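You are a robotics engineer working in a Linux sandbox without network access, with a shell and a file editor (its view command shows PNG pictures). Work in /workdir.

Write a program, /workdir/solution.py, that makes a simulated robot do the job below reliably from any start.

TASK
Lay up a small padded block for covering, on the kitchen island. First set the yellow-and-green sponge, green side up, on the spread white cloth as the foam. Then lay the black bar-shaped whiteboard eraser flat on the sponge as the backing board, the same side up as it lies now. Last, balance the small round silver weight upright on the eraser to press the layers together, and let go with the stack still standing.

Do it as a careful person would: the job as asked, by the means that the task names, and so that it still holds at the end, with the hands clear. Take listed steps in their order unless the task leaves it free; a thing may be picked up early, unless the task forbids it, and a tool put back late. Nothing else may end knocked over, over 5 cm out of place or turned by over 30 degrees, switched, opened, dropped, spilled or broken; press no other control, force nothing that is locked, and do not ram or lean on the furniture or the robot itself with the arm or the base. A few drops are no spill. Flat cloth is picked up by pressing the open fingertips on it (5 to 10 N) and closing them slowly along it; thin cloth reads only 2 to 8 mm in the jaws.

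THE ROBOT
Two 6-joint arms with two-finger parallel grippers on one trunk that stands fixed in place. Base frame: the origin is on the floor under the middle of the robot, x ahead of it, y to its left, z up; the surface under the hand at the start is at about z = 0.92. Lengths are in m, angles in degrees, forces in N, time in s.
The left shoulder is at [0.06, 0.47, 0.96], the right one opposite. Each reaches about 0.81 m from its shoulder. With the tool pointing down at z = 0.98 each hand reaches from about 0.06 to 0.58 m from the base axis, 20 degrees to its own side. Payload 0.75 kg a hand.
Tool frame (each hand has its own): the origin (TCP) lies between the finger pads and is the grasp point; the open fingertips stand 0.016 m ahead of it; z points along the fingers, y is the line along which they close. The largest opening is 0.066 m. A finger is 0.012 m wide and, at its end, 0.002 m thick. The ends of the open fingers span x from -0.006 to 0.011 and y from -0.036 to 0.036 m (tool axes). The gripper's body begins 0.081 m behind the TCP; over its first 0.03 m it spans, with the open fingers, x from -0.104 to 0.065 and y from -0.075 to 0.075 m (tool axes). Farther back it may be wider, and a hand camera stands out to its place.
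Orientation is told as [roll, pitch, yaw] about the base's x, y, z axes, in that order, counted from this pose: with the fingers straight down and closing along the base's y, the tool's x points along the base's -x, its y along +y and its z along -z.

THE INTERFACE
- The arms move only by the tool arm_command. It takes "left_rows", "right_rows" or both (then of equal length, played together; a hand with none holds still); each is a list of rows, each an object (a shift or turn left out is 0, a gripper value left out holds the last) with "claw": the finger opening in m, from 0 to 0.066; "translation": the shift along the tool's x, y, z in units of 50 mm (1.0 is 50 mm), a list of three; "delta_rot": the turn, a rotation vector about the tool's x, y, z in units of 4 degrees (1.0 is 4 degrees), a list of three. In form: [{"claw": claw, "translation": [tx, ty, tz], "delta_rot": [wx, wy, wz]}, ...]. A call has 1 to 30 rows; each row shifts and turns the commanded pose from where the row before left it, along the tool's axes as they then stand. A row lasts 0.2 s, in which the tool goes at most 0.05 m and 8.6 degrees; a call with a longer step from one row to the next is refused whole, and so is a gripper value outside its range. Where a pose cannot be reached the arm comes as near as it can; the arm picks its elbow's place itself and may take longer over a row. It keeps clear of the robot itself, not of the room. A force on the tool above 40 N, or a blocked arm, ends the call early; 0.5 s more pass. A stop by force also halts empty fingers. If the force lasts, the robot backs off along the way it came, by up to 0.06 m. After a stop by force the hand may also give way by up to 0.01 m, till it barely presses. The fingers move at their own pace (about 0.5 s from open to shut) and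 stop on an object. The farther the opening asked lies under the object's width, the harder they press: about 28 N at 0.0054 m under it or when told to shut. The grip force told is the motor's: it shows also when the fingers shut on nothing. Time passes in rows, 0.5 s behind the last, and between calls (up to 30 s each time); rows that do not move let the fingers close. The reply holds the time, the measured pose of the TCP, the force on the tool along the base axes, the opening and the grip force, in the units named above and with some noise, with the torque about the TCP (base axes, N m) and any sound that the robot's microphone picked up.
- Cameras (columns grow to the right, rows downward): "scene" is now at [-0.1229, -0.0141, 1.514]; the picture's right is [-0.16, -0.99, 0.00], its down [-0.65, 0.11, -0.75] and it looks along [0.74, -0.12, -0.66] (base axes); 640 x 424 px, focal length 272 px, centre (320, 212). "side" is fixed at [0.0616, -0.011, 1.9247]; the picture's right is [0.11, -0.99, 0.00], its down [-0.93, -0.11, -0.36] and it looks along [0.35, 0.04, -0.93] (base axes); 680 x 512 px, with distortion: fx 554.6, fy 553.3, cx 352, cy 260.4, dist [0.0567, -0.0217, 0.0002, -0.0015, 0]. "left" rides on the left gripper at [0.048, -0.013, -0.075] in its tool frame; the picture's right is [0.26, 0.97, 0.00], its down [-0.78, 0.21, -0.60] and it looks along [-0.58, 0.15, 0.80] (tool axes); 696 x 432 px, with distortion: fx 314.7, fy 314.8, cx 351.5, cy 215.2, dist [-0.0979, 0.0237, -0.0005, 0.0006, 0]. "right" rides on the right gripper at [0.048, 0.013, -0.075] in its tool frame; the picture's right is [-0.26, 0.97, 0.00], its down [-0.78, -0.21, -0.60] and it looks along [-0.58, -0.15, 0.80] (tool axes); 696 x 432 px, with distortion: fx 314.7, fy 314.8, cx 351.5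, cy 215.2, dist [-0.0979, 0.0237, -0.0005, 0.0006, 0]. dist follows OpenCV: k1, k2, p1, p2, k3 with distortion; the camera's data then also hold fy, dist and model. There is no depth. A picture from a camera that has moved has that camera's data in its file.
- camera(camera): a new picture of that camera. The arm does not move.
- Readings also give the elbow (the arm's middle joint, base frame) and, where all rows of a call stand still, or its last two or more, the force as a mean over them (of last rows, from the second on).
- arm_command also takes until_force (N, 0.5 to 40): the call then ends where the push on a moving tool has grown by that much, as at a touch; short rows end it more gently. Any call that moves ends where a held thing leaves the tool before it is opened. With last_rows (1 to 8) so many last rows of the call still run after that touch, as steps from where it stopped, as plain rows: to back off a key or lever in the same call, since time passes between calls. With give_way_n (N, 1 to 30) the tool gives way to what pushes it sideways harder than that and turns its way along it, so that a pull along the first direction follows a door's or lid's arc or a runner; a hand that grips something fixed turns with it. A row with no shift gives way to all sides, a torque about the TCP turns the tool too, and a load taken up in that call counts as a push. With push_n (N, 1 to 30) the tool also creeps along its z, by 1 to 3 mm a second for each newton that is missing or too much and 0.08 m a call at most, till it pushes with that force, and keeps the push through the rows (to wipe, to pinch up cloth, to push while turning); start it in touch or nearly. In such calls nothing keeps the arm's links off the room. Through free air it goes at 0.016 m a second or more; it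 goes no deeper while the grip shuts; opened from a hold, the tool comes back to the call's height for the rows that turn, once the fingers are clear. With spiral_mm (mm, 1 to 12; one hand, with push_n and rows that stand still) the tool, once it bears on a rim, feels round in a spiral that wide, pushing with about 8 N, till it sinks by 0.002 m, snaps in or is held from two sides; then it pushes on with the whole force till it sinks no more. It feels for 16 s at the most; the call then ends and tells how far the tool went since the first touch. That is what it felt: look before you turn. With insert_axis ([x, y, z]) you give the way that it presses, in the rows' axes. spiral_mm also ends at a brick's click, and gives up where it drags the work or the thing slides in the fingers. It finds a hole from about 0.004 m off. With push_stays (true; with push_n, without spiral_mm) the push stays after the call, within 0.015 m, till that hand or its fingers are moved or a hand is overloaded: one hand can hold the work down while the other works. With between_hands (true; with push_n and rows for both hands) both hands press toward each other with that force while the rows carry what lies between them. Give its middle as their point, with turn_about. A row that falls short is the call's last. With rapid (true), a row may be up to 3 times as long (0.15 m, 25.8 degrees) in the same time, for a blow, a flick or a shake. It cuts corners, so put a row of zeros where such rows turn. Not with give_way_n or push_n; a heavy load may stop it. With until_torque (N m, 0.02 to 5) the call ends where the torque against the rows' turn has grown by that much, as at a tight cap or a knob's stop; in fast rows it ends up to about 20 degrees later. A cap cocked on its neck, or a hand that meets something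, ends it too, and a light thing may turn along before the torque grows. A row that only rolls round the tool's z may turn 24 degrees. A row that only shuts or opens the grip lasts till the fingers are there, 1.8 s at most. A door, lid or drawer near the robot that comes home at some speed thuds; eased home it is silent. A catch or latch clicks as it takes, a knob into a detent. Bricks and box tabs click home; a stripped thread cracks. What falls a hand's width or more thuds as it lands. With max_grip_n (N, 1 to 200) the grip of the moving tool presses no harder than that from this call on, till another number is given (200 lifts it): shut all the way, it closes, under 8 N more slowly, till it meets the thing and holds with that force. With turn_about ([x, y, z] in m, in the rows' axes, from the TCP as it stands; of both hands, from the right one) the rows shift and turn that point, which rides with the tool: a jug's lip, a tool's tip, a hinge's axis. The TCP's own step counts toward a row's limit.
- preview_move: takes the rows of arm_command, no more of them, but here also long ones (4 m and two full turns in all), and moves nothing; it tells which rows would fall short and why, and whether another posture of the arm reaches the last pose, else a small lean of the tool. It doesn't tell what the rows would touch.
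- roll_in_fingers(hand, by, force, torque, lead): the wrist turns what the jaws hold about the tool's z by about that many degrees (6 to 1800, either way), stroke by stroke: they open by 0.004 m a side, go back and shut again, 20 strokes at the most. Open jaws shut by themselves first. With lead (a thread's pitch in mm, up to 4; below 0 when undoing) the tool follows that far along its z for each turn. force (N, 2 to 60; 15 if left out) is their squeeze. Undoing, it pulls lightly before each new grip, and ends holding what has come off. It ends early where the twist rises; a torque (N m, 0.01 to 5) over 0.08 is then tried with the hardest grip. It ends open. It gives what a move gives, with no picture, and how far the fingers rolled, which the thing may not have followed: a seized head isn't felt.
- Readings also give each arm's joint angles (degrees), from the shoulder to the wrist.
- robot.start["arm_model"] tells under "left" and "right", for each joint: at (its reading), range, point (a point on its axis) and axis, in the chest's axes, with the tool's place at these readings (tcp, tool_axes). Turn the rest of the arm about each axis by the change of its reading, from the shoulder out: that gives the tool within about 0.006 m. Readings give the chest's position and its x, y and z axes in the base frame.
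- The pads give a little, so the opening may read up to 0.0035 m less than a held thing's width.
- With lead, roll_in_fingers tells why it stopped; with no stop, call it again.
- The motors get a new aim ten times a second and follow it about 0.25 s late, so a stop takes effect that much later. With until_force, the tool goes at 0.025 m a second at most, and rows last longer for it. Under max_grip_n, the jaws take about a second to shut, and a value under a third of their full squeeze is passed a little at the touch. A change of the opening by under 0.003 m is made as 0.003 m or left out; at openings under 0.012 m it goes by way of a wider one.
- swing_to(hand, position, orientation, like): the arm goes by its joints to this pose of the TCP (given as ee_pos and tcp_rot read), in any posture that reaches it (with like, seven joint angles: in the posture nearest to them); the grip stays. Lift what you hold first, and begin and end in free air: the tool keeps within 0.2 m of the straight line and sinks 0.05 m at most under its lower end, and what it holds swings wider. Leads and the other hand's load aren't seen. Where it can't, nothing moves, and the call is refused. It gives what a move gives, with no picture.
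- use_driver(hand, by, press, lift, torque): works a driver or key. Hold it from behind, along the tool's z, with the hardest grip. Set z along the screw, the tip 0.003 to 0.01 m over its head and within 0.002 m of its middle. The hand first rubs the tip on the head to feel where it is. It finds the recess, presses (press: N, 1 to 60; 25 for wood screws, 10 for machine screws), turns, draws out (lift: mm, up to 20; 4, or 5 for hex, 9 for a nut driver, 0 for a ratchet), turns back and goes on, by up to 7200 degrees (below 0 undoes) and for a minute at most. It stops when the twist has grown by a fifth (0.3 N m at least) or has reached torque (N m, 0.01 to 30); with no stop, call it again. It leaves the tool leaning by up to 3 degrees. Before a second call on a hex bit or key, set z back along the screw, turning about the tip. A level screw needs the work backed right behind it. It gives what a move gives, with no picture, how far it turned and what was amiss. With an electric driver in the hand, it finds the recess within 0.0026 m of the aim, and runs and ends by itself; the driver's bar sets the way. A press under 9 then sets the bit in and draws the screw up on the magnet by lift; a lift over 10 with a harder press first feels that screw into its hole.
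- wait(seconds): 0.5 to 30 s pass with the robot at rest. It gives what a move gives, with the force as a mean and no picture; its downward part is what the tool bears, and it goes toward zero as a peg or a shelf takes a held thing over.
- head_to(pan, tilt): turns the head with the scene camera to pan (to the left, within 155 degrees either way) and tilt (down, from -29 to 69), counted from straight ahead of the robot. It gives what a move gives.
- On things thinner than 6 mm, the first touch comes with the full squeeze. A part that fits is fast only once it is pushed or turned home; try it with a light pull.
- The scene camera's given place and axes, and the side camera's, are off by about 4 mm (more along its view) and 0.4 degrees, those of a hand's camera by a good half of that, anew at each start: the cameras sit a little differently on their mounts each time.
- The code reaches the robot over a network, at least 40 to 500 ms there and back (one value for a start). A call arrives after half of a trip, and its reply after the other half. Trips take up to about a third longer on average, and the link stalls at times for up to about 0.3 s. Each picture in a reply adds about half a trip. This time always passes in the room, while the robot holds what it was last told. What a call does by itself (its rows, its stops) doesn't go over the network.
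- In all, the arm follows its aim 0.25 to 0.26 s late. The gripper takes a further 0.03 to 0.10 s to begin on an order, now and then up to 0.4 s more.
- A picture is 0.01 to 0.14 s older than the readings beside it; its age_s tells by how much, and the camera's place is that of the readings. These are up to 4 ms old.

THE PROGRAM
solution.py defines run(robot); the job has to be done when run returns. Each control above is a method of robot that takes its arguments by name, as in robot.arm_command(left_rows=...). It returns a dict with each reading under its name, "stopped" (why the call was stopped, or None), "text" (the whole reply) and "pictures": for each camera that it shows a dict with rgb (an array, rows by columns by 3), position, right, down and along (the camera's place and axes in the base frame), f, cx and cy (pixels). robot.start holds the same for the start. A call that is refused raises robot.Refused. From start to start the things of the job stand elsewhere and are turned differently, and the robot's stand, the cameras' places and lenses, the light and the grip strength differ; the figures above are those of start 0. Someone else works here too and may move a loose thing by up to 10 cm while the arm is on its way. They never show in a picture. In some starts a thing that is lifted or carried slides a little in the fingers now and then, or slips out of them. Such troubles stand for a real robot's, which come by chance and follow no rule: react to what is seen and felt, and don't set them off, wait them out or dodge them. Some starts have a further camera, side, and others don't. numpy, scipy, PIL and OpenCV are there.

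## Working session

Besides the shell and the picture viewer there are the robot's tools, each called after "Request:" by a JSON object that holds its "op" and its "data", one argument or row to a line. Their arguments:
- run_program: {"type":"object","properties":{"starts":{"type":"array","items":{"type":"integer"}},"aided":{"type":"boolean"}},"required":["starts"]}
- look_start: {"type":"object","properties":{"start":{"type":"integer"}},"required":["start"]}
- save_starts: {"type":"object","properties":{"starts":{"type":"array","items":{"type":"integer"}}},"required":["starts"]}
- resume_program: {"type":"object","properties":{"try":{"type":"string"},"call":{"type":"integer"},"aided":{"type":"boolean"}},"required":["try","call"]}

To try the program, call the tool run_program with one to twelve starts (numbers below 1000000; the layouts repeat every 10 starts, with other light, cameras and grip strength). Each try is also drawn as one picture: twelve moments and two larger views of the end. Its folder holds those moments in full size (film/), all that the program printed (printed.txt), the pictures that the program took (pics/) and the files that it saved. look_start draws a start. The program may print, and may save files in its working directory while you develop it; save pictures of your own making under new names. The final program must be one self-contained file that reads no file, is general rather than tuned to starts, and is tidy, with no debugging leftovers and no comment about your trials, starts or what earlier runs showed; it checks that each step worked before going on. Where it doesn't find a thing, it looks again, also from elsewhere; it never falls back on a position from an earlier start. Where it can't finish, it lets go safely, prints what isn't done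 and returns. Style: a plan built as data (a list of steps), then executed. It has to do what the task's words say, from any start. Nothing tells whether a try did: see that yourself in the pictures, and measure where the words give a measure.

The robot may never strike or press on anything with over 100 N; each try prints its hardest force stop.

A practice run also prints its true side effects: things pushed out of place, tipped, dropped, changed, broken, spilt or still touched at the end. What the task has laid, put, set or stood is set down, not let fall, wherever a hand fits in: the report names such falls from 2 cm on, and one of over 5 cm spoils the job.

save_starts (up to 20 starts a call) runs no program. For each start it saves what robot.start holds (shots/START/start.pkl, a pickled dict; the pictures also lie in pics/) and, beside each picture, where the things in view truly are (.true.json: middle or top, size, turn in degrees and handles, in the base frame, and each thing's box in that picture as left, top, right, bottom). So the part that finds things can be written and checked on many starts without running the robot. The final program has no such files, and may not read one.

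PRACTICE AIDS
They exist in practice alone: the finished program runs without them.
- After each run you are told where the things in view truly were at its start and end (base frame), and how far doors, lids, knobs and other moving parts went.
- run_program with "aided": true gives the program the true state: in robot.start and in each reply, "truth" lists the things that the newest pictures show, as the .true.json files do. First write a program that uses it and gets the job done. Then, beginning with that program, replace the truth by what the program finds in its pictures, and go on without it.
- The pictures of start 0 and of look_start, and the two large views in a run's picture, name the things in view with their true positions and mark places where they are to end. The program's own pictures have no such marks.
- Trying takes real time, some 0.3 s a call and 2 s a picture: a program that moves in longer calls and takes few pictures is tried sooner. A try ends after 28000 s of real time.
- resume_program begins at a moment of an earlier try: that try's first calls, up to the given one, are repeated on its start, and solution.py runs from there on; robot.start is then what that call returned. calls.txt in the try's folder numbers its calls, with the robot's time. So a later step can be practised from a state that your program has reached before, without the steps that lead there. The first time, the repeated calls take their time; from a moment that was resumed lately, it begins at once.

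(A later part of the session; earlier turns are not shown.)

```bash
cd /workdir && cat dev/p2_things.py
```

```text
# ------------------------------------------------------------------ the things

# How far a thing may be off the pose that a fit starts from: along its x, y, z, and about them.
ON_THE_FLAT = (0.01, 0.01, 0.0003, 0, 0, 0.3)
ASKEW = (0.01, 0.01, 0.002, 0.05, 0.05, 0.3)
IN_THE_JAWS = (0.004, 0.0005, 0.003, 0.01, 0.1, 0.01)


def slab(length, width, low, high, corner):
    """Points of an upright slab with rounded corners."""
    angles = np.radians([quarter + part for quarter in (0, 90, 180, 270) for part in (1, 30, 60, 89)])
    ring = np.stack([np.cos(angles), np.sin(angles)], 1)
    ring = np.sign(ring) * [length / 2 - corner, width / 2 - corner] + corner * ring
    return np.array([[x, y, z] for z in (low, high) for x, y in ring])


class Thing:
    """A thing of the job.  Its pose is that of the middle of its underside, x along its length."""
    name, size, corner = "", np.zeros(3), 0.004
    flat, plain = False, False  # too thin to be in the way; of one colour that nothing else has
    ways = np.radians([0, 180])  # turns that leave it as it was
    turns = np.radians(np.arange(0, 180, 10))  # turns that tell its poses apart
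    mark_height, mark_size = 0.0, np.zeros(2)  # the patch that likeness() marks
    tolerance, least_support, least_fill = 0.0012, 0.55, 0.6  # for a fit to count
    least_score = 0.2  # for a guess to count
    tip_height, inset = 0.0, 0.0  # in a grip: the fingertips over its underside, and past its axis
    squeeze, gaps = 0.0, (0.0, 0.0)  # the grip's force, and the openings that tell of a good hold
    holds = standing([0], 0, 0)  # where it can be gripped; the jaws close along their y
    rolls = (0,)  # how far the jaws may lean sideways in a grip that only brings it nearer
    slack = 0.0025  # how far off its target it may be set down
    sag = 0.0  # how far its free end may come to hang down when it is carried
    margin = 0.0  # how far inside the rim of the layer under it its middle has to be

    def __init__(self):
        self.pose = None
        self.ruled_out = []  # places where it seemed to be from afar, but could not be taken
        self.setbacks = 0
        self.footprint = lattice(np.linspace(-0.5, 0.5, 5), np.linspace(-0.5, 0.5, 4), [0]) * self.size

    @property
    def top(self):
        return self.pose.pos[2] + self.size[2]

    def rule_out(self):
        """Forget its pose; unless its colour is unmistakable, distrust that place from now on."""
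        self.ruled_out += [] if self.plain else [self.pose.pos]
        self.pose = None

    def hull(self, pose=None):
        return (pose or self.pose).apply(slab(*self.size[:2], 0, self.size[2], self.corner))

    def beyond(self, points):
        """How far these points lie outside its footprint."""
        local = np.abs(self.pose.inverse().apply(points)[..., :2]) - self.size[:2] / 2 + self.corner
        return np.linalg.norm(np.maximum(local, 0), axis=-1) + np.minimum(local.max(-1), 0) - self.corner

    def likeness(self, view, floor=TOP):
        """For each pixel, 0 to 1: how much it looks like the thing resting at that height."""
        raise NotImplementedError

    def body(self, eye):
        """Points round the part that likeness() marks, as seen from the eye (in the thing's frame)."""
        raise NotImplementedError

    def outline(self, view, pose, count=72):
        points = self.body(pose.inverse().apply(view.camera.pos))
        local = (view.camera.inverse() @ pose).apply(points)
        loop = points[ConvexHull(local[:, :2] / np.maximum(local[:, 2:], 0.005)).vertices]
        sides = np.roll(loop, -1, 0) - loop
        lengths = np.linalg.norm(sides, axis=1)
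        marks = (np.arange(count) + 0.5) / count * lengths.sum()
        side = np.searchsorted(lengths.cumsum(), marks)
        along = sides[side] / lengths[side, None]
        return loop[side] + along * (marks - lengths.cumsum()[side] + lengths[side])[:, None], along

    def fill(self, view, likeness, pose):
        """How well the inside of the outline looks like the thing, and the share of it in view."""
        rim = self.outline(view, pose)[0]
        inside = np.concatenate([rim.mean(0) + part * (rim - rim.mean(0)) for part in (0.3, 0.5, 0.7, 0.85)])
        pixels = view.project(pose.apply(inside))
        seen = view.shows(pixels)
        return (pick_pixels(likeness, pixels)[seen].mean() if seen.any() else 0.0), seen.mean()

    def fit(self, view, pose, spread=ON_THE_FLAT, reach=0.012):
        """The thing's exact pose near this one, or None if the view does not bear it out."""
        spread = np.array(spread) * [1, 1, 1, 1, 1, len(self.turns) > 1]
        likeness = self.likeness(view, pose.pos[2])
        pose, support = fit_edges(view, likeness, lambda at: self.outline(view, at), pose, spread,
                                  (reach, reach / 2, 0.003, 0.002), 0.25, self.tolerance)
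        fill, seen = self.fill(view, likeness, pose)
        self.last=(round(float(support),2),round(float(fill),2),round(float(seen),2)); self.lastpose=pose #DEV
        return pose if support > self.least_support and fill > self.least_fill and seen > 0.04 else None

    def fit_resting(self, view, pose):
        """Fit it as lying flat, or else as lying a little askew on a fold or on the soft sponge."""
        return self.fit(view, pose) or (self.fit(view, pose, ASKEW) if self.plain else None)

    def lingers(self, view):
        """Whether it may still be where it was, for all that this view shows."""
        fill, seen = self.fill(view, self.likeness(view, self.pose.pos[2]), self.pose)
        DEV.say('   lingers', round(float(fill), 2), seen) #DEV
        return fill > 0.55 * self.least_fill or seen < 0.04

    def doubt(self, view, cells, floor):
        """What speaks against a blob of likeness at each cell."""
        return 0.0

    def guesses(self, view, counter, floor, allowed):
        """Likely poses at that height and at the allowed places, each with its score."""
        cells = PLACES + (floor - TOP + self.mark_height) * UP
        pixels = view.project(cells)
        rays = cells - view.camera.pos
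        behind = view.camera.pos + rays * (TOP - view.camera.pos[2]) / np.minimum(rays[..., 2:], -1e-3)
        likeness = pick_pixels(self.likeness(view, floor), pixels)
        likeness *= view.shows(pixels) & counter.lookup(counter.top, behind)
        half = int(np.linalg.norm(self.mark_size) / (4 * CELL)) + 6
        x, y = np.mgrid[-half:half + 1, -half:half + 1] * 2 * CELL
        scores = []
        for turn in self.turns:
            along, across = np.cos(turn) * x + np.sin(turn) * y, np.cos(turn) * y - np.sin(turn) * x
            beyond = np.maximum(np.abs(along) - self.mark_size[0] / 2, np.abs(across) - self.mark_size[1] / 2)
            inside, around = (beyond < 0) & (beyond > -0.035), (beyond > 0.007) & (beyond < 0.017)
            scores.append(cv2.filter2D(likeness, -1, np.float32(inside / inside.sum() - around / around.sum())))
        best = np.max(scores, 0) - self.doubt(view, cells, floor)
        best *= (counter.lookup(counter.inland, cells) > 0.008) & (cells[..., 0] < 0.8)
        peaks = np.argwhere((best == ndimage.maximum_filter(best, 15)) & (best > self.least_score) & allowed)
        self.scores=sorted([round(float(best[i,j]),2) for i,j in peaks])[::-1][:4] #DEV
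        return [(best[i, j], standing(*cells[i, j, :2], floor, self.turns[np.argmax([s[i, j] for s in scores])]))
                for i, j in peaks]


class Cloth(Thing):
    """Known by its white."""
    name, size = "cloth", np.array([0.202, 0.202, 0.005])
    flat = True
    ways = np.radians([0, 90, 180, 270])
    turns = np.radians(np.arange(0, 90, 10))
    mark_height, mark_size = size[2], size[:2]
    tolerance, least_support, least_fill = 0.006, 0.45, 0.45

    def likeness(self, view, floor=TOP):
        return ramp(blur(view.light, 1.0), 0.15, 0.6) * ramp(view.warm, 0.4, 0.2) * ramp(view.green, 0.06, 0.02)

    def body(self, eye):
        return slab(*self.size[:2], 0.001, self.size[2], self.corner)


class Sponge(Thing):
    """Known by its green pad.  It is as wide as the open jaws, so it is gripped across a corner."""
    name, size, corner = "sponge", np.array([0.095, 0.065, 0.031]), 0.008
    plain = True
    mark_height, mark_size = 0.028, size[:2]
    tolerance = 0.0016
    tip_height, inset = 0.007, 0.0
    squeeze, gaps = 5, (0.018, 0.050)
    holds = standing(-0.032, np.array([-0.017, 0.017]), 0, np.radians([45, -45]))
    slack, sag, margin = 0.006, 0.03, 0.07

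    def likeness(self, view, floor=TOP):
        return ramp(view.green, 0.04, 0.2) * ramp(view.warm, 0.45, 0.15)

    def body(self, eye):
        return slab(*self.size[:2], self.size[2] - 0.006, self.size[2] - 0.0004, self.corner)


class Eraser(Thing):
    """Known by its black."""
    name, size = "eraser", np.array([0.100, 0.030, 0.026])
    plain = True
    mark_height, mark_size = 0.016, np.array([0.104, 0.036])
    least_support = 0.68
    tip_height, inset = 0.006, 0.010
    squeeze, gaps = 25, (0.024, 0.036)
    rolls = (-18, -9, 0, 9, 18)
    margin = 0.016

    def likeness(self, view, floor=TOP):
        if floor > TOP + 0.02:  # the sponge's green bleeds into its edges
            return ramp(view.green, 0.16, 0.04) * ramp(blur(view.light, 0.7), -0.2, -0.5)
        return ramp(view.green, 0.0, -0.04) * ramp(blur(view.light, 0.7), 0.0, -0.4)

    def body(self, eye):
        return np.vstack([slab(*self.size[:2], 0, self.size[2] - 0.0035, self.corner),
                          slab(*self.size[:2] - 0.005, 0, self.size[2], 0.002)])


class Weight(Thing):
    """Known by the cap of its dome, which mirrors the grey room while its wall mirrors the stone."""
    name, size, corner = "weight", np.array([0.040, 0.040, 0.027]), 0.0199
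    dome_foot, dome_radii = 0.0163, np.array([0.0169, 0.0169, 0.0087])
    ways, turns = np.radians(np.arange(0, 360, 15)), np.zeros(1)
    mark_height, mark_size = 0.022, np.array([0.026, 0.026])
    least_score, least_support, least_fill = 0.4, 0.64, 0.45
    tip_height, inset = 0.002, 0.006
    squeeze, gaps = 28, (0.033, 0.043)

    def likeness(self, view, floor=TOP):
        grey = ramp(view.green, -0.005, -0.042)
        if floor < TOP + 0.003:
            return grey
        light = blur(view.light, 1.0)
        white = np.median(light[(light > 0.35) & (grey > 0.3)])
        return ramp(view.green, 0.0, -0.025) * ramp(light, -0.55, -0.3) * ramp(light, white - 0.12, white - 0.27)

    def body(self, eye):
        around, up = (a.ravel() for a in np.meshgrid(np.radians(np.arange(0, 360, 6)), np.radians(np.arange(0, 90, 2))))
        ball = np.stack([np.cos(around) * np.cos(up), np.sin(around) * np.cos(up), np.sin(up)], 1)
        points, normals = ball * self.dome_radii + self.dome_foot * UP, ball / self.dome_radii
        normals /= np.linalg.norm(normals, axis=1, keepdims=True)
        rays = (points - eye) / np.linalg.norm(points - eye, axis=1, keepdims=True)
        facing = (rays * normals).sum(1)
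        cap = (facing < 0) & (rays[:, 2] - 2 * facing * normals[:, 2] > -0.035)
        return points[cap] if cap.sum() > 20 else points

    def fit(self, view, pose, *args):
        """From afar the cap is too small for its edges to tell more than its blob."""
        if view.pixels_per_metre(pose.pos) > 700:
            return super().fit(view, pose, *args)
        fill, seen = self.fill(view, self.likeness(view, pose.pos[2]), pose)
        bright = (pick_pixels(view.light, view.project(pose.apply(0.6 * self.footprint))) > -0.35).mean()
        hides_eraser = pose.pos[2] < TOP + 0.05 or bright > 0.12
        self.last=(round(float(fill),2),round(float(bright),2)); self.lastpose=pose #DEV
        return pose if fill > 0.52 and seen > 0.5 and hides_eraser else None

    def doubt(self, view, cells, floor):
        """A lamp's glare is grey as well, but its surroundings are bright where the weight's are shaded."""
        if floor > TOP + 0.003:
            return 0.0
        light = pick_pixels(view.light, view.project(cells))
        x, y = np.mgrid[-10:11, -10:11] * 2 * CELL
        ring = ((np.hypot(x, y) > 0.018) & (np.hypot(x, y) < 0.028)).astype(np.float32)
        glare = cv2.filter2D(light, -1, ring / ring.sum()) - cv2.blur(light, (35, 35))
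        return 1.5 * np.maximum(glare, -0.1) + ramp(blur(light, 3), -0.3, -0.6)
```

```bash
cd /workdir && cat dev/p3_arm.py dev/p4_plan.py
```

```text
# ------------------------------------------------------------------ the arms

SHOULDER = {"left": np.array([0.06, 0.47, 0.96]), "right": np.array([0.06, -0.47, 0.96])}
UPPER_ARM, FOREARM, HAND = 0.3059, 0.300, 0.200
LONGEST_REACH = 0.602  # shoulder to wrist, short of a straight elbow
POINTING_DOWN = np.diag([-1.0, 1.0, -1.0])
WIDE_OPEN, EMPTY = 0.066, 0.006  # the jaws' widest opening, and one under which they hold nothing

# One finger in the tool's frame, y counted outward from its pad.
FINGERTIP = lattice([-0.005, 0.008], [0, 0.003], [0.016])
BLADE = np.vstack([FINGERTIP, lattice([0.026], [0.024], [-0.046]), lattice([-0.03], [0.008, 0.026], [-0.055])])
KNUCKLE = np.vstack([lattice([0.026], [0.005, 0.024], [-0.046]), lattice([0.02], [0.007, 0.026], [-0.06])])
FINGER_EDGES = np.array([[[0.0156, 0.0178, -0.0195], [0.0077, 0.0028, 0.0178]],
                         [[0.0066, 0.0001, 0.0163], [-0.0033, 0.0001, 0.0152]],
                         [[-0.0008, -0.0001, 0.0174], [-0.0211, 0.0055, -0.0392]]])
PALM = np.vstack([lattice(np.linspace(-0.104, 0.065, 6), np.linspace(-0.075, 0.075, 5), [-0.081]),
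                  lattice([-0.104, 0.065], np.linspace(-0.075, 0.075, 5), [-0.115]),
                  lattice([-0.05, 0.05], [-0.05, 0, 0.05], [-0.16, -0.2])])


def both_fingers(points, gap):
    return [(points + [0, gap / 2, 0]) * [1, side, 1] for side in (-1, 1)]


def finger_outline(gap):
    """Points on the fingers' silhouette, and its direction there."""
    parts = np.concatenate([np.linspace(0.08, 0.92, count) for count in (14, 5, 14)])[:, None]
    edges = np.repeat(FINGER_EDGES, (14, 5, 14), axis=0)
    along = edges[:, 1] - edges[:, 0]
    return np.vstack(both_fingers(edges[:, 0] + parts * along, gap)), np.vstack([along * [1, -1, 1], -along])


def joints_for(side, tool):
    """Waist, upper arm's lean, elbow's bend and the three wrist angles; no bend means out of reach."""
    wrist = tool.pos - HAND * tool.rot[..., 2] - SHOULDER[side]
    cos_bend = np.clip(((wrist ** 2).sum(-1) - UPPER_ARM ** 2 - FOREARM ** 2) / (2 * UPPER_ARM * FOREARM), -1, 1)
    waist, bend = bearing(wrist), np.arccos(cos_bend)
    lean = (np.arctan2(distance(wrist, 0), wrist[..., 2])
            - np.arctan2(FOREARM * np.sin(bend), UPPER_ARM + FOREARM * cos_bend))
    m = (rot_z(waist) @ rot_y(lean + bend)).swapaxes(-1, -2) @ tool.rot
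    return np.stack([waist, lean, bend, np.arctan2(m[..., 1, 2], m[..., 0, 2]),
                     np.arccos(np.clip(m[..., 2, 2], -1, 1)), np.arctan2(m[..., 2, 1], -m[..., 2, 0])], -1)


def tool_at(side, joints):
    upper = rot_z(joints[0]) @ rot_y(joints[1])
    fore = upper @ rot_y(joints[2])
    rot = fore @ rot_z(joints[3]) @ rot_y(joints[4]) @ rot_z(joints[5])
    return Pose(SHOULDER[side] + UPPER_ARM * upper[:, 2] + FOREARM * fore[:, 2] + HAND * rot[:, 2], rot)


def joint_lag(joints, slack):
    """How far each joint rests off its command: slack is 0 after a forward move, 1 after a backward one."""
    tool = np.sin(joints[1] + joints[2] + joints[4])
    lever = UPPER_ARM * np.sin(joints[1]) + FOREARM * np.sin(joints[1] + joints[2]) + HAND * tool
    low = np.array([-0.12, 2.0 * lever - 0.56, 0.0, -0.16, 0.1 * tool - 0.2, -0.16])
    high = np.array([0.14, 2.75 * lever + 1.08, 0.75 - 0.5 * tool, 0.14, 0.2 * tool + 0.2, 0.16])
    return np.radians(low + slack * (high - low))


def stance_of(side, tool):
    """The wrist's distance and bearing from the shoulder, the tool's height and its three turns."""
    wrist = tool.pos - HAND * tool.rot[:, 2] - SHOULDER[side]
    turns = Rotation.from_matrix(rot_z(-bearing(wrist)) @ tool.rot @ POINTING_DOWN).as_euler("ZXY")
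    return np.array([distance(wrist, 0), bearing(wrist), tool.pos[2], *turns])


def tools_in(side, stances):
    """The tool's poses for rows of stances, drawn in where they lie out of reach."""
    out, waist, height = stances[:, :3].T
    rot = rot_z(waist) @ Rotation.from_euler("ZXY", stances[:, 3:]).as_matrix() @ POINTING_DOWN
    up = height - HAND * rot[:, 2, 2] - SHOULDER[side][2]
    out = np.minimum(out, np.sqrt(LONGEST_REACH ** 2 - up ** 2))
    return Pose(SHOULDER[side] + np.stack([out * np.cos(waist), out * np.sin(waist), up], 1) + HAND * rot[..., 2], rot)


class Arm:
    """One arm.  Its methods take and give true poses; `error` leads from the readings to them."""

    def __init__(self, robot, side):
        self.robot, self.side = robot, side
        self.slack = np.full(6, 0.5)
        self.error = Pose(np.zeros(3), np.eye(3))  # in axes that turn with the arm's bearing
        self.held, self.grip = None, None  # the thing in the jaws, and its pose in the tool's frame
        self.among_things = False  # low enough to have to rise before going anywhere
        self.stone_colour = None
        self.read(robot.start)
        self.given_mount = self.reading.inverse() @ View(robot.start["pictures"][side]).camera
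        self.mount_errors = []
        outward = np.sign(SHOULDER[side][1])
        self.rest = Pose(np.array([0.27, 0.62 * outward, 1.13]), rot_z(0.6 * outward) @ POINTING_DOWN)

    def read(self, reply):
        turn = Rotation.from_euler("xyz", reply[self.side + "_tcp_rot"], degrees=True).as_matrix()
        self.reading = Pose(np.array(reply[self.side + "_ee_pos"]), turn @ POINTING_DOWN)
        self.gap = reply[self.side + "_finger_gap"]
        self.reply = reply #DEV
        self.carry_along()

    def hold(self, thing, grip):
        self.held, self.grip = thing, grip
        self.carry_along()

    def carry_along(self):
        if self.held:
            self.held.pose = self.pose @ self.grip

    @property
    def parked(self):
        return np.linalg.norm(self.pose.pos - self.rest.pos) < 0.05

    def error_at(self, pos):
        axes = rot_z(bearing(pos - SHOULDER[self.side]))
        return Pose(axes @ self.error.pos, axes @ self.error.rot @ axes.swapaxes(-1, -2))

    @property
    def pose(self):
        error = self.error_at(self.reading.pos)
        return Pose(self.reading.pos + error.pos, error.rot @ self.reading.rot)

    def reading_for(self, pose):
        error = self.error_at(pose.pos - self.error_at(pose.pos).pos)
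        return Pose(pose.pos - error.pos, error.rot.swapaxes(-1, -2) @ pose.rot)

    def learn(self, pose):
        """Take note that the tool truly stands at this pose."""
        axes = rot_z(bearing(self.reading.pos - SHOULDER[self.side]))
        self.error = Pose(axes.T @ (pose.pos - self.reading.pos), axes.T @ pose.rot @ self.reading.rot.T @ axes)
        self.carry_along()

    @property
    def mount(self):
        """The hand camera's pose in the tool's frame, corrected by where it sees the fingers."""
        return self.given_mount.shifted(-np.median(self.mount_errors or [np.zeros(3)], axis=0))

    def bodies(self):
        """Convex bodies that cover the fingers, the palm and the forearm."""
        waist, lean = joints_for(self.side, self.reading)[:2]
        elbow = SHOULDER[self.side] + UPPER_ARM * (rot_z(waist) @ rot_y(lean))[:, 2]
        joint = lattice(*[[-0.045, 0.045]] * 3)
        hand = both_fingers(np.vstack([BLADE, KNUCKLE]), self.gap) + [np.vstack([PALM, *both_fingers(KNUCKLE, self.gap)])]
        return [self.pose.apply(part) for part in hand] + [np.vstack([self.pose.apply(-HAND * UP) + joint, elbow + joint])]

    def picture(self):
        """A view from the hand, less the fingers."""
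        view = View(self.robot.camera(camera=self.side)["pictures"][self.side])
        self.reading = view.camera @ self.given_mount.inverse()
        self.carry_along()
        if self.held is None and self.gap > WIDE_OPEN - 0.002:
            seen, support = fit_edges(view, -view.light, lambda _: finger_outline(self.gap), self.reading,
                                      np.array([0.003] * 3 + [0] * 3), (0.006, 0.003, 0.0015, 0.001), 0.15, 0.0004)
            if support > 0.7:
                self.mount_errors.append((self.reading.inverse() @ seen).pos)
            self.fsup=support #DEV
        view.camera = self.pose @ self.mount
        fingers = both_fingers(BLADE, self.gap) + both_fingers(KNUCKLE, self.gap)
        return view.without([self.pose.apply(part) for part in fingers], 0.001)

    def command(self, rows, **options):
        for first in range(0, len(rows), 30):
            reply = self.robot.arm_command(**{self.side + "_rows": rows[first:first + 30]}, **options)
            self.read(reply)
            if self.held and (self.gap < EMPTY or "left the tool" in (reply["stopped"] or "")):
                lost, self.held = self.held, None
                lost.pose = None
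                raise Trouble(f"the {lost.name} has slipped out of the fingers")
            if reply["stopped"]:
                raise Trouble(f"the {self.side} arm was stopped: {reply['stopped']}")

    def follow(self, stances, step):
        """Lead the tool through these stances, commanding ahead of the joints' sag and friction."""
        joints = joints_for(self.side, self.reading)
        aim, rows = tool_at(self.side, joints - joint_lag(joints, self.slack)), []
        for ahead in joints_for(self.side, tools_in(self.side, stances)):
            self.slack = np.clip(self.slack - (ahead - joints) / np.radians(0.08), 0, 1)
            joints, move = ahead, aim.inverse() @ tool_at(self.side, ahead - joint_lag(ahead, self.slack))
            turn = vector_of(move.rot)
            parts = int(max(np.linalg.norm(move.pos) / min(1.5 * step, 0.048), np.linalg.norm(turn) / np.radians(8))) + 1
            for part in range(parts):
                rows.append({"translation": (turn_of(-turn * part / parts) @ move.pos / parts / 0.05).tolist(),
                             "delta_rot": (np.degrees(turn) / parts / 4).tolist()})
            aim = aim @ move
        self.command(rows + [{}])

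    def way_to(self, goal, step):
        """Stances from here to the goal, in terms of the readings."""
        start, end = stance_of(self.side, self.reading), stance_of(self.side, self.reading_for(goal))
        length = max(np.linalg.norm(goal.pos - self.pose.pos), np.abs(end - start)[[1, 3, 4, 5]].max() / 3.5)
        return np.linspace(start, end, int(length / step) + 2)

    def move(self, goal, step=0.008):
        """Go the short way to a pose nearby."""
        self.follow(self.way_to(goal, step)[1:], step)

    def travel(self, goal, headroom, step=0.025):
        """Go to a pose, rising wherever headroom(tool poses) falls below zero."""
        stances = self.way_to(goal, step)
        tools = tools_in(self.side, stances)
        error = self.error_at(tools.pos)
        lift = np.maximum(-headroom(Pose(tools.pos + error.pos, error.rot @ tools.rot)), 0)
        apart = np.abs(np.subtract.outer(*[np.arange(len(lift))] * 2))
        lifted = stances + np.outer((lift - 0.6 * step * np.maximum(apart - 1, 0)).max(1), np.eye(6)[2])
        self.follow(np.vstack([lifted, stances[-1:]]), step)

    def open(self):
        self.held = None
        self.command([{"claw": WIDE_OPEN}, {}, {}])

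    def shut(self, squeeze):
        self.command([{"claw": 0.0}, {}, {}], max_grip_n=squeeze)


# ------------------------------------------------------------------ choosing arm, grip and way

HAND_POINTS = np.vstack([PALM, *both_fingers(BLADE, WIDE_OPEN), *both_fingers(KNUCKLE, WIDE_OPEN)])
HAND_MARGINS = np.where(np.arange(len(HAND_POINTS)) < len(PALM), 0.006, -0.002)
TIP = np.array([0.0015, 0.0, 0.016])  # midway between the fingertips
SPOTS = lattice(np.arange(0.3, 0.7, 0.03), np.arange(-0.39, 0.4, 0.03), [TOP])


@dataclass
class Leg:
    """One move of a thing by one arm; grip is the tool's pose in the thing's frame."""
    cost: float
    arm: Arm
    grip: Pose
    source: Pose
    target: Pose
    final: bool


def grips_for(thing, rolls=(0,)):
    """Grips on the thing, and what each costs.  A tilt above zero hangs the camera under the fingers."""
    tilt, roll, hold = lattice(np.radians(np.arange(-40, 66, 5)), np.radians(rolls), range(len(thing.holds.pos))).T
    rot = rot_x(roll) @ rot_y(-tilt) @ POINTING_DOWN
    grips = Pose(-rot @ (TIP - thing.inset * UP), rot)
    lowest = grips.apply(np.vstack(both_fingers(FINGERTIP, WIDE_OPEN)))[..., 2].min(1)
    grips = thing.holds[hold.astype(int)] @ grips.shifted(np.outer(thing.tip_height - lowest, UP))
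    return grips, (tilt / 0.7) ** 2 + (tilt / 0.9) ** 4 + (roll / 0.25) ** 2


def drawn_back(tool, height):
    """The tool raised by this much, and drawn back along its tilt."""
    lean = tool.rot[:, 2] * [1, 1, 0] / tool.rot[2, 2]
    return tool.shifted(height * (UP + lean / max(1.0, np.linalg.norm(lean) / 0.6)))


def headroom(tools, relief, points=HAND_POINTS, margins=HAND_MARGINS):
    """How far each pose of the tool keeps these points over what stands on the counter."""
    places = tools.apply(points)
    return (places[..., 2] - Counter.lookup(relief, places) - margins).min(-1)


def effort(arm, tools, relief):
    """How awkward each pose of the tool is to work at (infinite if it won't do), and the wrist's turn."""
    joints = np.degrees(joints_for(arm.side, arm.reading_for(tools.shifted(0.025 * UP))))
    bend, twist, pitch, turn = np.moveaxis(joints[..., 2:], -1, 0)
    cost = 3 * ramp(bend, 50, 15) ** 2 + ramp(np.abs(turn), 60, 170) ** 2 * 0.4 + ramp(pitch, 105, 120)
    able = (bend > 12) & (pitch > 15) & (pitch < 120) & (np.abs(twist) < 80) & (np.abs(turn) < 167)
    able[able] = headroom(tools[able], relief) > 0
    return np.where(able, cost, np.inf), np.radians(turn)


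def leg_costs(arm, grips, sources, targets, relief):
    """The cost of a move from each source to each target with each grip."""
    poses, costs = grips
    take, turn_from = effort(arm, sources[:, None] @ poses, relief)
    put, turn_to = effort(arm, targets[:, None] @ poses, relief)
    return take[:, None] + put + costs + 0.12 * (turn_from[:, None] - turn_to) ** 2


def best_leg(arm, grips, sources, targets, relief, extra, final):
    costs = leg_costs(arm, grips, sources, targets, relief) + extra
    source, target, grip = np.unravel_index(costs.argmin(), costs.shape)
    return Leg(costs.min(), arm, grips[0][grip], sources[source], targets[target], final)


def choose_leg(arms, thing, goals, goal_costs, relief, room):
    """The thing's next move: straight to a goal, or to a free spot from which that is easier; None if none.

    With no goals it is only set aside.  A thing in the jaws keeps its arm and grip.  After
    repeated setbacks the grip is varied.
    """
    holder = next((arm for arm in arms if arm.held is thing), None)
    here = thing.pose @ standing(0, 0, 0, [0] if holder else thing.ways)

    def best(targets, costs, final):
        grips = (holder.grip.inverse()[None], 0) if holder else grips_for(thing, (0,) if final else thing.rolls)
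        whims = np.random.default_rng(thing.setbacks).random((len(here.pos), 1, len(grips[0].pos)))
        costs = costs[:, None] + whims * np.clip(2 * thing.setbacks - 2, 0, 6)
        return [best_leg(arm, grips, here, targets, relief, costs, final) for arm in ([holder] if holder else arms)]

    legs = best(goals, goal_costs, True) if goals else []
    if all(leg.cost > (4.0 if holder else 1.5) for leg in legs):
        spots = SPOTS[(distance(SPOTS, thing.pose.pos) < 0.33) & (Counter.lookup(room, SPOTS) > 0.03)]
        yaws = np.radians(np.arange(0, 360, 20))
        stops = standing(*np.repeat(spots, len(yaws), 0).T, np.tile(yaws, len(spots)))
        if goals:
            onward = [(leg_costs(arm, grips_for(thing), stops, goals, relief).min(2) + goal_costs).min(1) for arm in arms]
            alike = np.min(onward, 0).reshape(len(spots), -1, len(yaws) // 2 if len(thing.turns) > 1 else 1)
            onward = np.broadcast_to(alike.min(1, keepdims=True), alike.shape).ravel()
        space = Counter.lookup(room, stops.apply(thing.footprint)).min(1)
        costs = (onward if goals else 0) + 1.0 + 2 * distance(stops.pos, thing.pose.pos) + ramp(space, 0.05, 0.015)
        useful = np.isfinite(costs) & (space > 0.015)
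        if useful.any():
            legs += best(stops[useful], costs[useful], False)
    return min((leg for leg in legs if np.isfinite(leg.cost)), key=lambda leg: leg.cost, default=None)
```

```bash
cd /workdir && cat dev/p5_scene.py dev/p6_job.py dev/devtail.py
```

```text
# ------------------------------------------------------------------ what is where

class Scene:
    """What is known of the counter and the things, and the looks that keep it up to date."""
    HEAD_LOOKS = ((0, 42), (14, 36), (-14, 48))  # pan and tilt

    def __init__(self, robot, arms, things):
        self.robot, self.arms, self.things = robot, arms, things
        self.counter = None
        self.head_look = None

    def held(self, thing):
        return any(arm.held is thing for arm in self.arms)

    def others(self, thing):
        return [other for other in self.things if other is not thing and other.pose]

    def floor_under(self, thing, points):
        """The height at which the thing would rest with its middle at each of these points."""
        heights = np.full(points.shape[:-1], TOP)
        for layer in self.things[:self.things.index(thing)]:
            if layer.pose and not self.held(layer):
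                heights = np.maximum(heights, layer.top * (layer.beyond(points) < 0))
        return heights

    def may_rest(self, thing, pose):
        """Whether its middle would be borne at this pose, and no part of it be inside another layer."""
        floors = self.floor_under(thing, np.vstack([pose.pos, pose.apply(0.7 * thing.footprint)]))
        return floors[0] > pose.pos[2] - 0.009 and floors.max() < pose.pos[2] + 0.009

    def rests_on(self, thing, support, margin=0.0):
        return bool(thing.pose and support.pose and not self.held(thing)
                    and abs(thing.pose.pos[2] - support.top) < 0.006 and support.beyond(thing.pose.pos) < -margin)

    def relocate(self, thing, pose):
        """Take note of the thing's new pose; what rests on it is presumed to have gone along."""
        for other in self.others(thing):
            if self.rests_on(other, thing):
                self.relocate(other, pose @ thing.pose.inverse() @ other.pose)
        thing.pose = pose

    def relief(self, thing=None):
        """The height of what stands on the counter, this thing and the flat cloth left aside."""
        heights = np.where(self.counter.off_board < 0.012, TOP + BOARD_HEIGHT, TOP)
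        for other in self.others(thing):
            if not other.flat:
                heights = np.where(other.beyond(CELLS) < 0.012, np.maximum(heights, other.top), heights)
        return heights

    def room(self, thing):
        """How far each place is from the other things, the board and the counter's rim."""
        return np.min([self.counter.inland - 0.02, self.counter.off_board]
                      + [other.beyond(CELLS) for other in self.others(thing)], 0)

    def head_view(self, look=0):
        """A picture from the head, less the arms.  The first one maps the counter."""
        if self.head_look != look:
            self.robot.head_to(pan=self.HEAD_LOOKS[look][0], tilt=self.HEAD_LOOKS[look][1])
            self.head_look = look
        view = View(self.robot.camera(camera="scene")["pictures"]["scene"])
        if self.counter is None:
            self.counter = Counter(view)
            DEV.head(self, view) #DEV
            return view
        view.balance(self.counter.colour)
        view = view.without([body for arm in self.arms if not arm.parked for body in arm.bodies()], 0.004)
        if look == 0 and all(arm.parked for arm in self.arms):
            self.counter.add(view)
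        DEV.head(self, view) #DEV
        return view

    def hand_view(self, arm):
        """A picture from the hand.  Where it shows enough stone, it also tells where the hand is."""
        view = arm.picture()
        stone = view.without([thing.hull() for thing in self.others(None)], 0.003)
        arm.stone_colour = self.counter.colour_in(stone) or arm.stone_colour
        if arm.stone_colour is None:
            raise Trouble(f"the {arm.side} camera does not see the counter")
        view.balance(arm.stone_colour)
        if self.counter.register(stone):
            view.camera = stone.camera
            arm.learn(view.camera @ arm.mount.inverse())
            view.quality = stone.quality #DEV
        DEV.view(self, arm, view) #DEV
        if arm.held:
            self.check_hold(arm, view)
        return view

    @staticmethod
    def check_hold(arm, view):
        """Follow a thing that has slid in the fingers."""
        thing = arm.held
        seen = thing.fit(view, thing.pose, IN_THE_JAWS, 0.008)
        DEV.held(arm, thing, view, seen) #DEV
        if seen and thing.name == "eraser":
            arm.hold(thing, arm.pose.inverse() @ seen)

    def unhidden(self, view, thing, floor):
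        """The view less the other things that stand higher than this floor."""
        view = view.without([other.hull() for other in self.others(thing) if other.top > floor + 0.003])
        for layer in self.things[self.things.index(thing) + 1:]:
            if layer.plain:
                view = view.hiding(layer.likeness(view) > 0.6)
        return view

    def confirm(self, thing, view):
        """The thing's exact pose, if the view shows it about where it was."""
        floor = self.floor_under(thing, thing.pose.pos)
        pose = standing(*thing.pose.pos[:2], floor, thing.pose.yaw)
        pose = thing.fit_resting(self.unhidden(view, thing, floor), pose)
        DEV.found('confirm', thing, view, pose) #DEV
        return pose

    def search(self, thing, view, allowed):
        """The thing's pose at one of the allowed places, on whatever it would rest on there."""
        floors, guesses = self.floor_under(thing, PLACES), []
        for floor in np.unique(floors[allowed]):
            rest, there = self.unhidden(view, thing, floor), ndimage.maximum_filter(floors == floor, 5)
            guesses += [(*guess, rest) for guess in thing.guesses(rest, self.counter, floor, allowed & there)]
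        for score, guess, rest in sorted(guesses, key=lambda guess: -guess[0])[:5]:
            pose = thing.fit_resting(rest, guess)
            thing.scores = round(float(score), 2) #DEV
            DEV.found('search', thing, view, pose) #DEV
            if pose and self.may_rest(thing, pose):
                alike = pose @ standing(0, 0, 0, thing.ways)
                return alike[np.cos(alike.yaw - (thing.pose or pose).yaw).argmax()]
        return None

    def track(self, arm, thing, within):
        """Look at the thing from the hand; it has to be about where it was.  True if it was measured."""
        view, was = self.hand_view(arm), thing.pose
        seen = self.confirm(thing, view) or self.search(thing, view, distance(PLACES, was.pos) < 0.12)
        if seen is None:
            if not thing.lingers(view):
                thing.rule_out()
                raise Trouble(f"the {thing.name} is not where it was")
            return False
        self.relocate(thing, seen)
        if np.linalg.norm(seen.pos - was.pos) > within or np.cos(seen.yaw - was.yaw) < np.cos(0.3):
            raise Trouble(f"the {thing.name} has been moved")
        return True

    def look_round(self):
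        """Update all things from the head, turning it while one is missing; returns those not seen."""
        missing = [thing for thing in self.things if not self.held(thing)]
        for look in range(len(self.HEAD_LOOKS)):
            view = self.head_view(look)
            for thing in list(missing):
                allowed = np.all([distance(PLACES, place) > 0.02 for place in thing.ruled_out + [np.zeros(3)]], 0)
                seen = (thing.pose and self.confirm(thing, view)) or self.search(thing, view, allowed)
                if seen:
                    missing.remove(thing)
                    if not thing.pose or np.linalg.norm(seen.pos - thing.pose.pos) > 0.012:
                        self.relocate(thing, seen)
            if not missing:
                break
        return missing


# ------------------------------------------------------------------ the job

@dataclass(frozen=True)
class Step:
    words: str
    thing: str
    support: str


PLAN = [
    Step("set the sponge, green side up, on the cloth", thing="sponge", support="cloth"),
    Step("lay the eraser flat on the sponge", thing="eraser", support="sponge"),
    Step("balance the weight upright on the eraser", thing="weight", support="eraser"),
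]
MOST_MOVES = 20


class Job:
    LOOKOUTS = ((0.32, 0.28), (0.3, 0.08), (0.5, 0.1), (0.52, 0.3))  # ahead, and to the arm's own side

    def __init__(self, robot):
        self.arms = [Arm(robot, side) for side in SHOULDER]
        self.things = {thing.name: thing for thing in (Cloth(), Sponge(), Eraser(), Weight())}
        self.scene = Scene(robot, self.arms, list(self.things.values()))
        self.origin = None  # the tool's pose just after it lifted its load

    def is_done(self, step):
        thing = self.things[step.thing]
        return self.scene.rests_on(thing, self.things[step.support], thing.margin)

    # ---- getting about

    def travel(self, arm, goal):
        """Cross the counter well above all that stands on it; a load stays as low as is safe."""
        if self.scene.counter is None:
            return arm.move(goal, 0.03)
        relief = self.scene.relief(arm.held)
        if arm.held:
            points = np.vstack([HAND_POINTS, arm.grip.apply(arm.held.footprint - arm.held.sag * UP)])
            arm.travel(goal, lambda tools: headroom(tools, np.maximum(relief, TOP + 0.008), points, 0.02), 0.02)
        else:
            arm.travel(goal, lambda tools: headroom(tools, np.maximum(relief, TOP + 0.03), HAND_POINTS, 0.03), 0.03)

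    def withdraw(self, arm):
        """Get the hand out of the way: back to where it took its load, or open and parked."""
        if arm.held is None and EMPTY < arm.gap < WIDE_OPEN - 0.004:
            arm.open()
        if arm.among_things:
            arm.among_things = False
            arm.move(arm.pose.shifted((0.025 + arm.held.sag) * UP) if arm.held else drawn_back(arm.pose, 0.06))
        if arm.held:
            self.travel(arm, self.origin.shifted(arm.held.sag * UP))
        elif not arm.parked:
            self.travel(arm, arm.rest)
        if arm.held is None and arm.gap < WIDE_OPEN - 0.004:
            arm.open()

    def survey(self):
        """With the hands out of the way, find all things: from the head, or else from the hands."""
        for arm in self.arms:
            self.withdraw(arm)
        missing = self.scene.look_round()
        for arm in self.arms:
            if missing and not any(other.held for other in self.arms):
                missing = self.scout(arm, missing)
        for thing in missing:
            thing.pose, thing.ruled_out = None, []

    def scout(self, arm, missing):
        """Look over the arm's side of the counter from the hand; returns the things still not seen."""
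        for ahead, aside in self.LOOKOUTS:
            place = np.array([ahead, aside * np.sign(SHOULDER[arm.side][1]), TOP + 0.16])
            self.travel(arm, Pose(place, rot_z(bearing(place - SHOULDER[arm.side])) @ POINTING_DOWN))
            view = self.scene.hand_view(arm)
            found = {thing: self.scene.search(thing, view, distance(PLACES, place) < 0.25) for thing in missing}
            for thing, pose in found.items():
                thing.pose = pose or thing.pose
            missing = [thing for thing in missing if found[thing] is None]
            if not missing:
                break
        self.withdraw(arm)
        return missing

    # ---- taking and putting

    def steer(self, arm, thing, offset, slack, step):
        """Bring the tool to this pose in the thing's frame, looking after each move.  True if a look measured it."""
        measured = False
        for allowed in (1, 1, 1.5, 2):
            arm.move(thing.pose @ offset, step)
            measured |= self.scene.track(arm, thing, 0.015)
            now = thing.pose.inverse() @ arm.pose
            miss = np.append(now.pos - offset.pos, np.linalg.norm(vector_of(now.rot @ offset.rot.T)))
            DEV.miss(arm, miss) #DEV
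            if (np.abs(miss) < allowed * np.array([*slack, 0.04])).all():
                return measured
        raise Trouble(f"the {arm.side} hand does not settle at the {thing.name}")

    def take(self, thing, leg):
        """Close in on the thing, grip it and lift it."""
        arm, thing.pose = leg.arm, leg.source
        self.travel(arm, thing.pose @ drawn_back(leg.grip, 0.065))
        measured = self.scene.track(arm, thing, 0.025)
        arm.among_things = True
        above = drawn_back(leg.grip, thing.size[2] - thing.tip_height + 0.008)
        if not (self.steer(arm, thing, above, (0.005, 0.005, 0.008), 0.008) or measured):
            thing.rule_out()
            raise Trouble(f"the {thing.name} does not show clearly from the hand")
        self.steer(arm, thing, leg.grip, (0.003, 0.003, 0.0025), 0.005)
        offset = (thing.pose.inverse() @ arm.pose).pos - leg.grip.pos
        arm.shut(thing.squeeze)
        DEV.say('gap', arm.gap, arm.reply[arm.side + '_gripper_force']) #DEV
        if not thing.gaps[0] < arm.gap < thing.gaps[1]:
            raise Trouble(f"the fingers did not close on the {thing.name}")
        across = leg.grip.rot[:, 1]
        arm.hold(thing, leg.grip.shifted(offset - across * (across @ offset)).inverse())
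        self.origin = drawn_back(arm.pose, 0.03)
        arm.move(self.origin)
        arm.among_things = False
        self.scene.hand_view(arm)

    def follow_support(self, support, view):
        """Measure the layer that the load is to go on; from the head, if the hand does not see it."""
        seen = self.scene.confirm(support, view)
        if seen is None:
            seen = self.scene.confirm(support, self.scene.head_view())
            if seen is None or distance(seen.pos, support.pose.pos) > 0.012:
                raise Trouble(f"the {support.name} is not where it was")
        else:
            support.pose = seen

    def put(self, thing, leg, support):
        """Carry the thing to its target, which moves with the support, set it down and let go."""
        arm = leg.arm
        seat = support and support.pose.inverse() @ leg.target

        def look():
            """The target as it is now, and how far the thing is off it."""
            view = self.scene.hand_view(arm)
            if support:
                self.follow_support(support, view)
            place = support.pose @ seat if support else leg.target
            DEV.miss(arm, np.append((place.inverse() @ thing.pose).pos, 0)) #DEV
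            return place, distance(thing.pose.pos, place.pos)

        self.travel(arm, leg.target.shifted((0.028 + thing.sag) * UP) @ arm.grip.inverse())
        arm.among_things = True
        target, miss = look()
        for height, slack in ((0.013, 1), (0.011, 1), (0.009, 1.5)) if support else ():
            arm.move(target.shifted(height * UP) @ arm.grip.inverse())
            target, miss = look()
            if miss < slack * thing.slack:
                break
        for _ in range(2):
            arm.move(target.shifted(-0.003 * UP) @ arm.grip.inverse(), 0.003)
            if thing.pose.pos[2] < target.pos[2] + 0.003:
                break
        for _ in range(3):
            was, (target, miss) = target, look()
            if support and miss > 3 * thing.slack:
                raise Trouble(f"the {thing.name} has come down off the middle of the {support.name}")
            if distance(target.pos, was.pos) < 0.002:
                break
        thing.pose = standing(*thing.pose.pos[:2], target.pos[2], thing.pose.yaw)
        thing.ruled_out, thing.setbacks = [], 0
        arm.open()
        self.scene.confirm(thing, self.scene.hand_view(arm)) #DEV
        arm.move(drawn_back(arm.pose, 0.05))
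        arm.among_things = False
        thing.pose = self.scene.confirm(thing, self.scene.hand_view(arm)) or thing.pose

    # ---- one move toward a step

    @staticmethod
    def goals(thing, support):
        """Where on the support the thing may go, and what each place costs."""
        if support.flat:
            shoulder = min(SHOULDER.values(), key=lambda shoulder: distance(shoulder, support.pose.pos))
            yaw, turns = bearing(support.pose.pos - shoulder), np.radians([-30, -15, 0, 15, 30])
        else:
            yaw, turns = support.pose.yaw, np.radians([0] if len(thing.turns) > 1 else [-30, -15, 0, 15, 30])
        yaws = yaw + np.append(turns, turns + np.pi)
        return standing(*support.pose.pos[:2], support.top, yaws), np.tile(turns ** 2, 2)

    def in_the_way(self, thing, support):
        """The uppermost later layer that lies on the thing or where it is to go."""
        later = self.scene.things[self.scene.things.index(thing) + 1:]
        on_it = [other for other in later if other.pose and thing.beyond(other.pose.pos) < 0]
        at_goal = [other for other in later if other.pose and other.beyond(support.pose.pos) < 0.055]
        return max(on_it + at_goal, key=lambda other: other.top, default=None)

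    def move(self, thing, support=None):
        """Move the thing once: onto the support, nearer to it, or without one just aside."""
        goals, costs = self.goals(thing, support) if support else (None, None)
        leg = choose_leg(self.arms, thing, goals, costs, self.scene.relief(thing), self.scene.room(thing))
        thing.setbacks += 1  # unless the move gets to its end
        if leg is None:
            if not self.scene.held(thing):
                thing.rule_out()
            raise Trouble(f"neither arm can bring the {thing.name} to its place")
        DEV.leg(thing, leg) #DEV
        if leg.arm.held is None:
            self.take(thing, leg)
        self.put(thing, leg, support if leg.final and not support.flat else None)

    def advance(self, step):
        """Make the next move that the step needs."""
        thing, support = self.things[step.thing], self.things[step.support]
        load = next((arm.held for arm in self.arms if arm.held), None)
        if not thing.pose or not support.pose:
            if load:
                return self.move(load)
            raise Trouble(f"the {(support if thing.pose else thing).name} is nowhere to be seen")
        obstacle = self.in_the_way(thing, support)
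        mover = load or obstacle or thing
        self.move(mover, support if mover is thing and obstacle is None else None)

    def let_go(self):
        """Set down what a hand still holds, and park both."""
        for arm in self.arms:
            if arm.held:
                self.withdraw(arm)
                self.move(arm.held)
            self.withdraw(arm)


def run(robot):
    job, left = Job(robot), PLAN
    setbacks = (Trouble, robot.Refused, ValueError, RuntimeError)
    for moves in range(MOST_MOVES + 1):
        try:
            job.survey()
            left = list(itertools.dropwhile(job.is_done, PLAN))
            if not left:
                print("Done: the stack stands, and the hands are clear.")
                return
            if moves < MOST_MOVES:
                job.advance(left[0])
        except setbacks as setback:
            print(f"Looking again: {setback}")
            if not isinstance(setback, Trouble): DEV.say(traceback.format_exc()) #DEV
    try:
        job.let_go()
    except setbacks as setback:
        print(f"Could not clear the hands: {setback}")
    print("Not done: " + "; ".join(step.words for step in left))


import pickle, traceback
np.set_printoptions(precision=1,suppress=True,linewidth=200)
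class Dev:
    n=0; log=[]; lines=[]; truth={}
    def say(s,*a):
        s.lines.append(' '.join(str(x) for x in a))
    def entry(s,sc,v,**k):
        s.n+=1
        s.log.append(dict(n=s.n,pic=s.lastpic,camera=(v.camera.pos,v.camera.rot),things={t.name:(t.pose.pos,t.pose.rot) for t in sc.things if t.pose},truth=dict(s.truth),clear=np.packbits(v.clear>0),marks=[],**k))
    def head(s,sc,v):
        s.entry(sc,v,side='head',colour=sc.counter.colour); s.say(f'#{s.n} head',sc.head_look)
    def view(s,sc,arm,v):
        s.entry(sc,v,tool=(arm.pose.pos,arm.pose.rot),gap=arm.gap,side=arm.side,held=arm.held and arm.held.name,colour=arm.stone_colour)
        s.say(f'#{s.n} {arm.side} reg',getattr(v,'quality',None),'err',arm.error.pos*1000,np.degrees(vector_of(arm.error.rot)),'bend',round(np.degrees(joints_for(arm.side,arm.reading)[2])),'gap',arm.gap)
    def mark(s,th,v,p,ok):
        if s.log and p is not None: s.log[-1]['marks'].append((v.project(p.apply(th.outline(v,p)[0])),ok))
    def held(s,arm,th,v,seen):
        s.say('   held',th.name,getattr(th,'last',None),seen and f'{(th.pose.inverse()@seen).pos*1000} {np.degrees(vector_of(th.pose.rot.T@seen.rot))}')
        s.mark(th,v,seen or th.lastpose,seen is not None)
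    def found(s,how,th,v,p):
        t=s.truth.get({'cloth':'dish cloth','eraser':'whiteboard eraser','weight':'napkin weight'}.get(th.name,th.name))
        s.say('  ',how,th.name,getattr(th,'last',None),p and f'{p.pos*1000} {np.degrees(p.yaw):.0f}','dt',p and t and (p.pos-t['centre'])[:2]*1000, getattr(th,'scores','') if how=='search' else '')
        s.mark(th,v,p or getattr(th,'lastpose',None),p is not None)
    def miss(s,arm,m): s.say('   miss',m[:3]*1000,round(float(np.degrees(m[3])),1))
    def leg(s,th,leg):
        st=stance_of(leg.arm.side,leg.source@leg.grip); en=stance_of(leg.arm.side,leg.target@leg.grip)
        t=f'LEG {th.name} {'stack' if leg.final else 'shift'} {leg.arm.side} cost {leg.cost:.2f} yaw/roll/tilt {np.degrees(st[3:])} -> {np.degrees(en[3:])} to {leg.target.pos*1000}'
        s.say(t)
DEV=Dev()
class Spy:
    def __init__(s,r): s.r=r; s.start=r.start; s.Refused=r.Refused
    def __getattr__(s,k):
        f=getattr(s.r,k)
        def g(**a):
            out=f(**a)
            if k=='camera':
                DEV.lastpic=out['pictures'][a['camera']]
                DEV.truth.update({t['name']:t for t in out.get('truth') or []})
            if out.get('stopped'): DEV.say('STOPPED',out['stopped'])
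            return out
        return g
_run=run; _print=print
def print(*a): DEV.say('PRINT',*a); _print(*a)
def run(robot):
    try: _run(Spy(robot))
    except Exception: print(traceback.format_exc()[-700:])
    finally:
        open('dev.txt','w').write('\n'.join(l for l in DEV.lines if not l.startswith('PRINT LEG')))
        pickle.dump(DEV.log,open('log.pkl','wb'))
```

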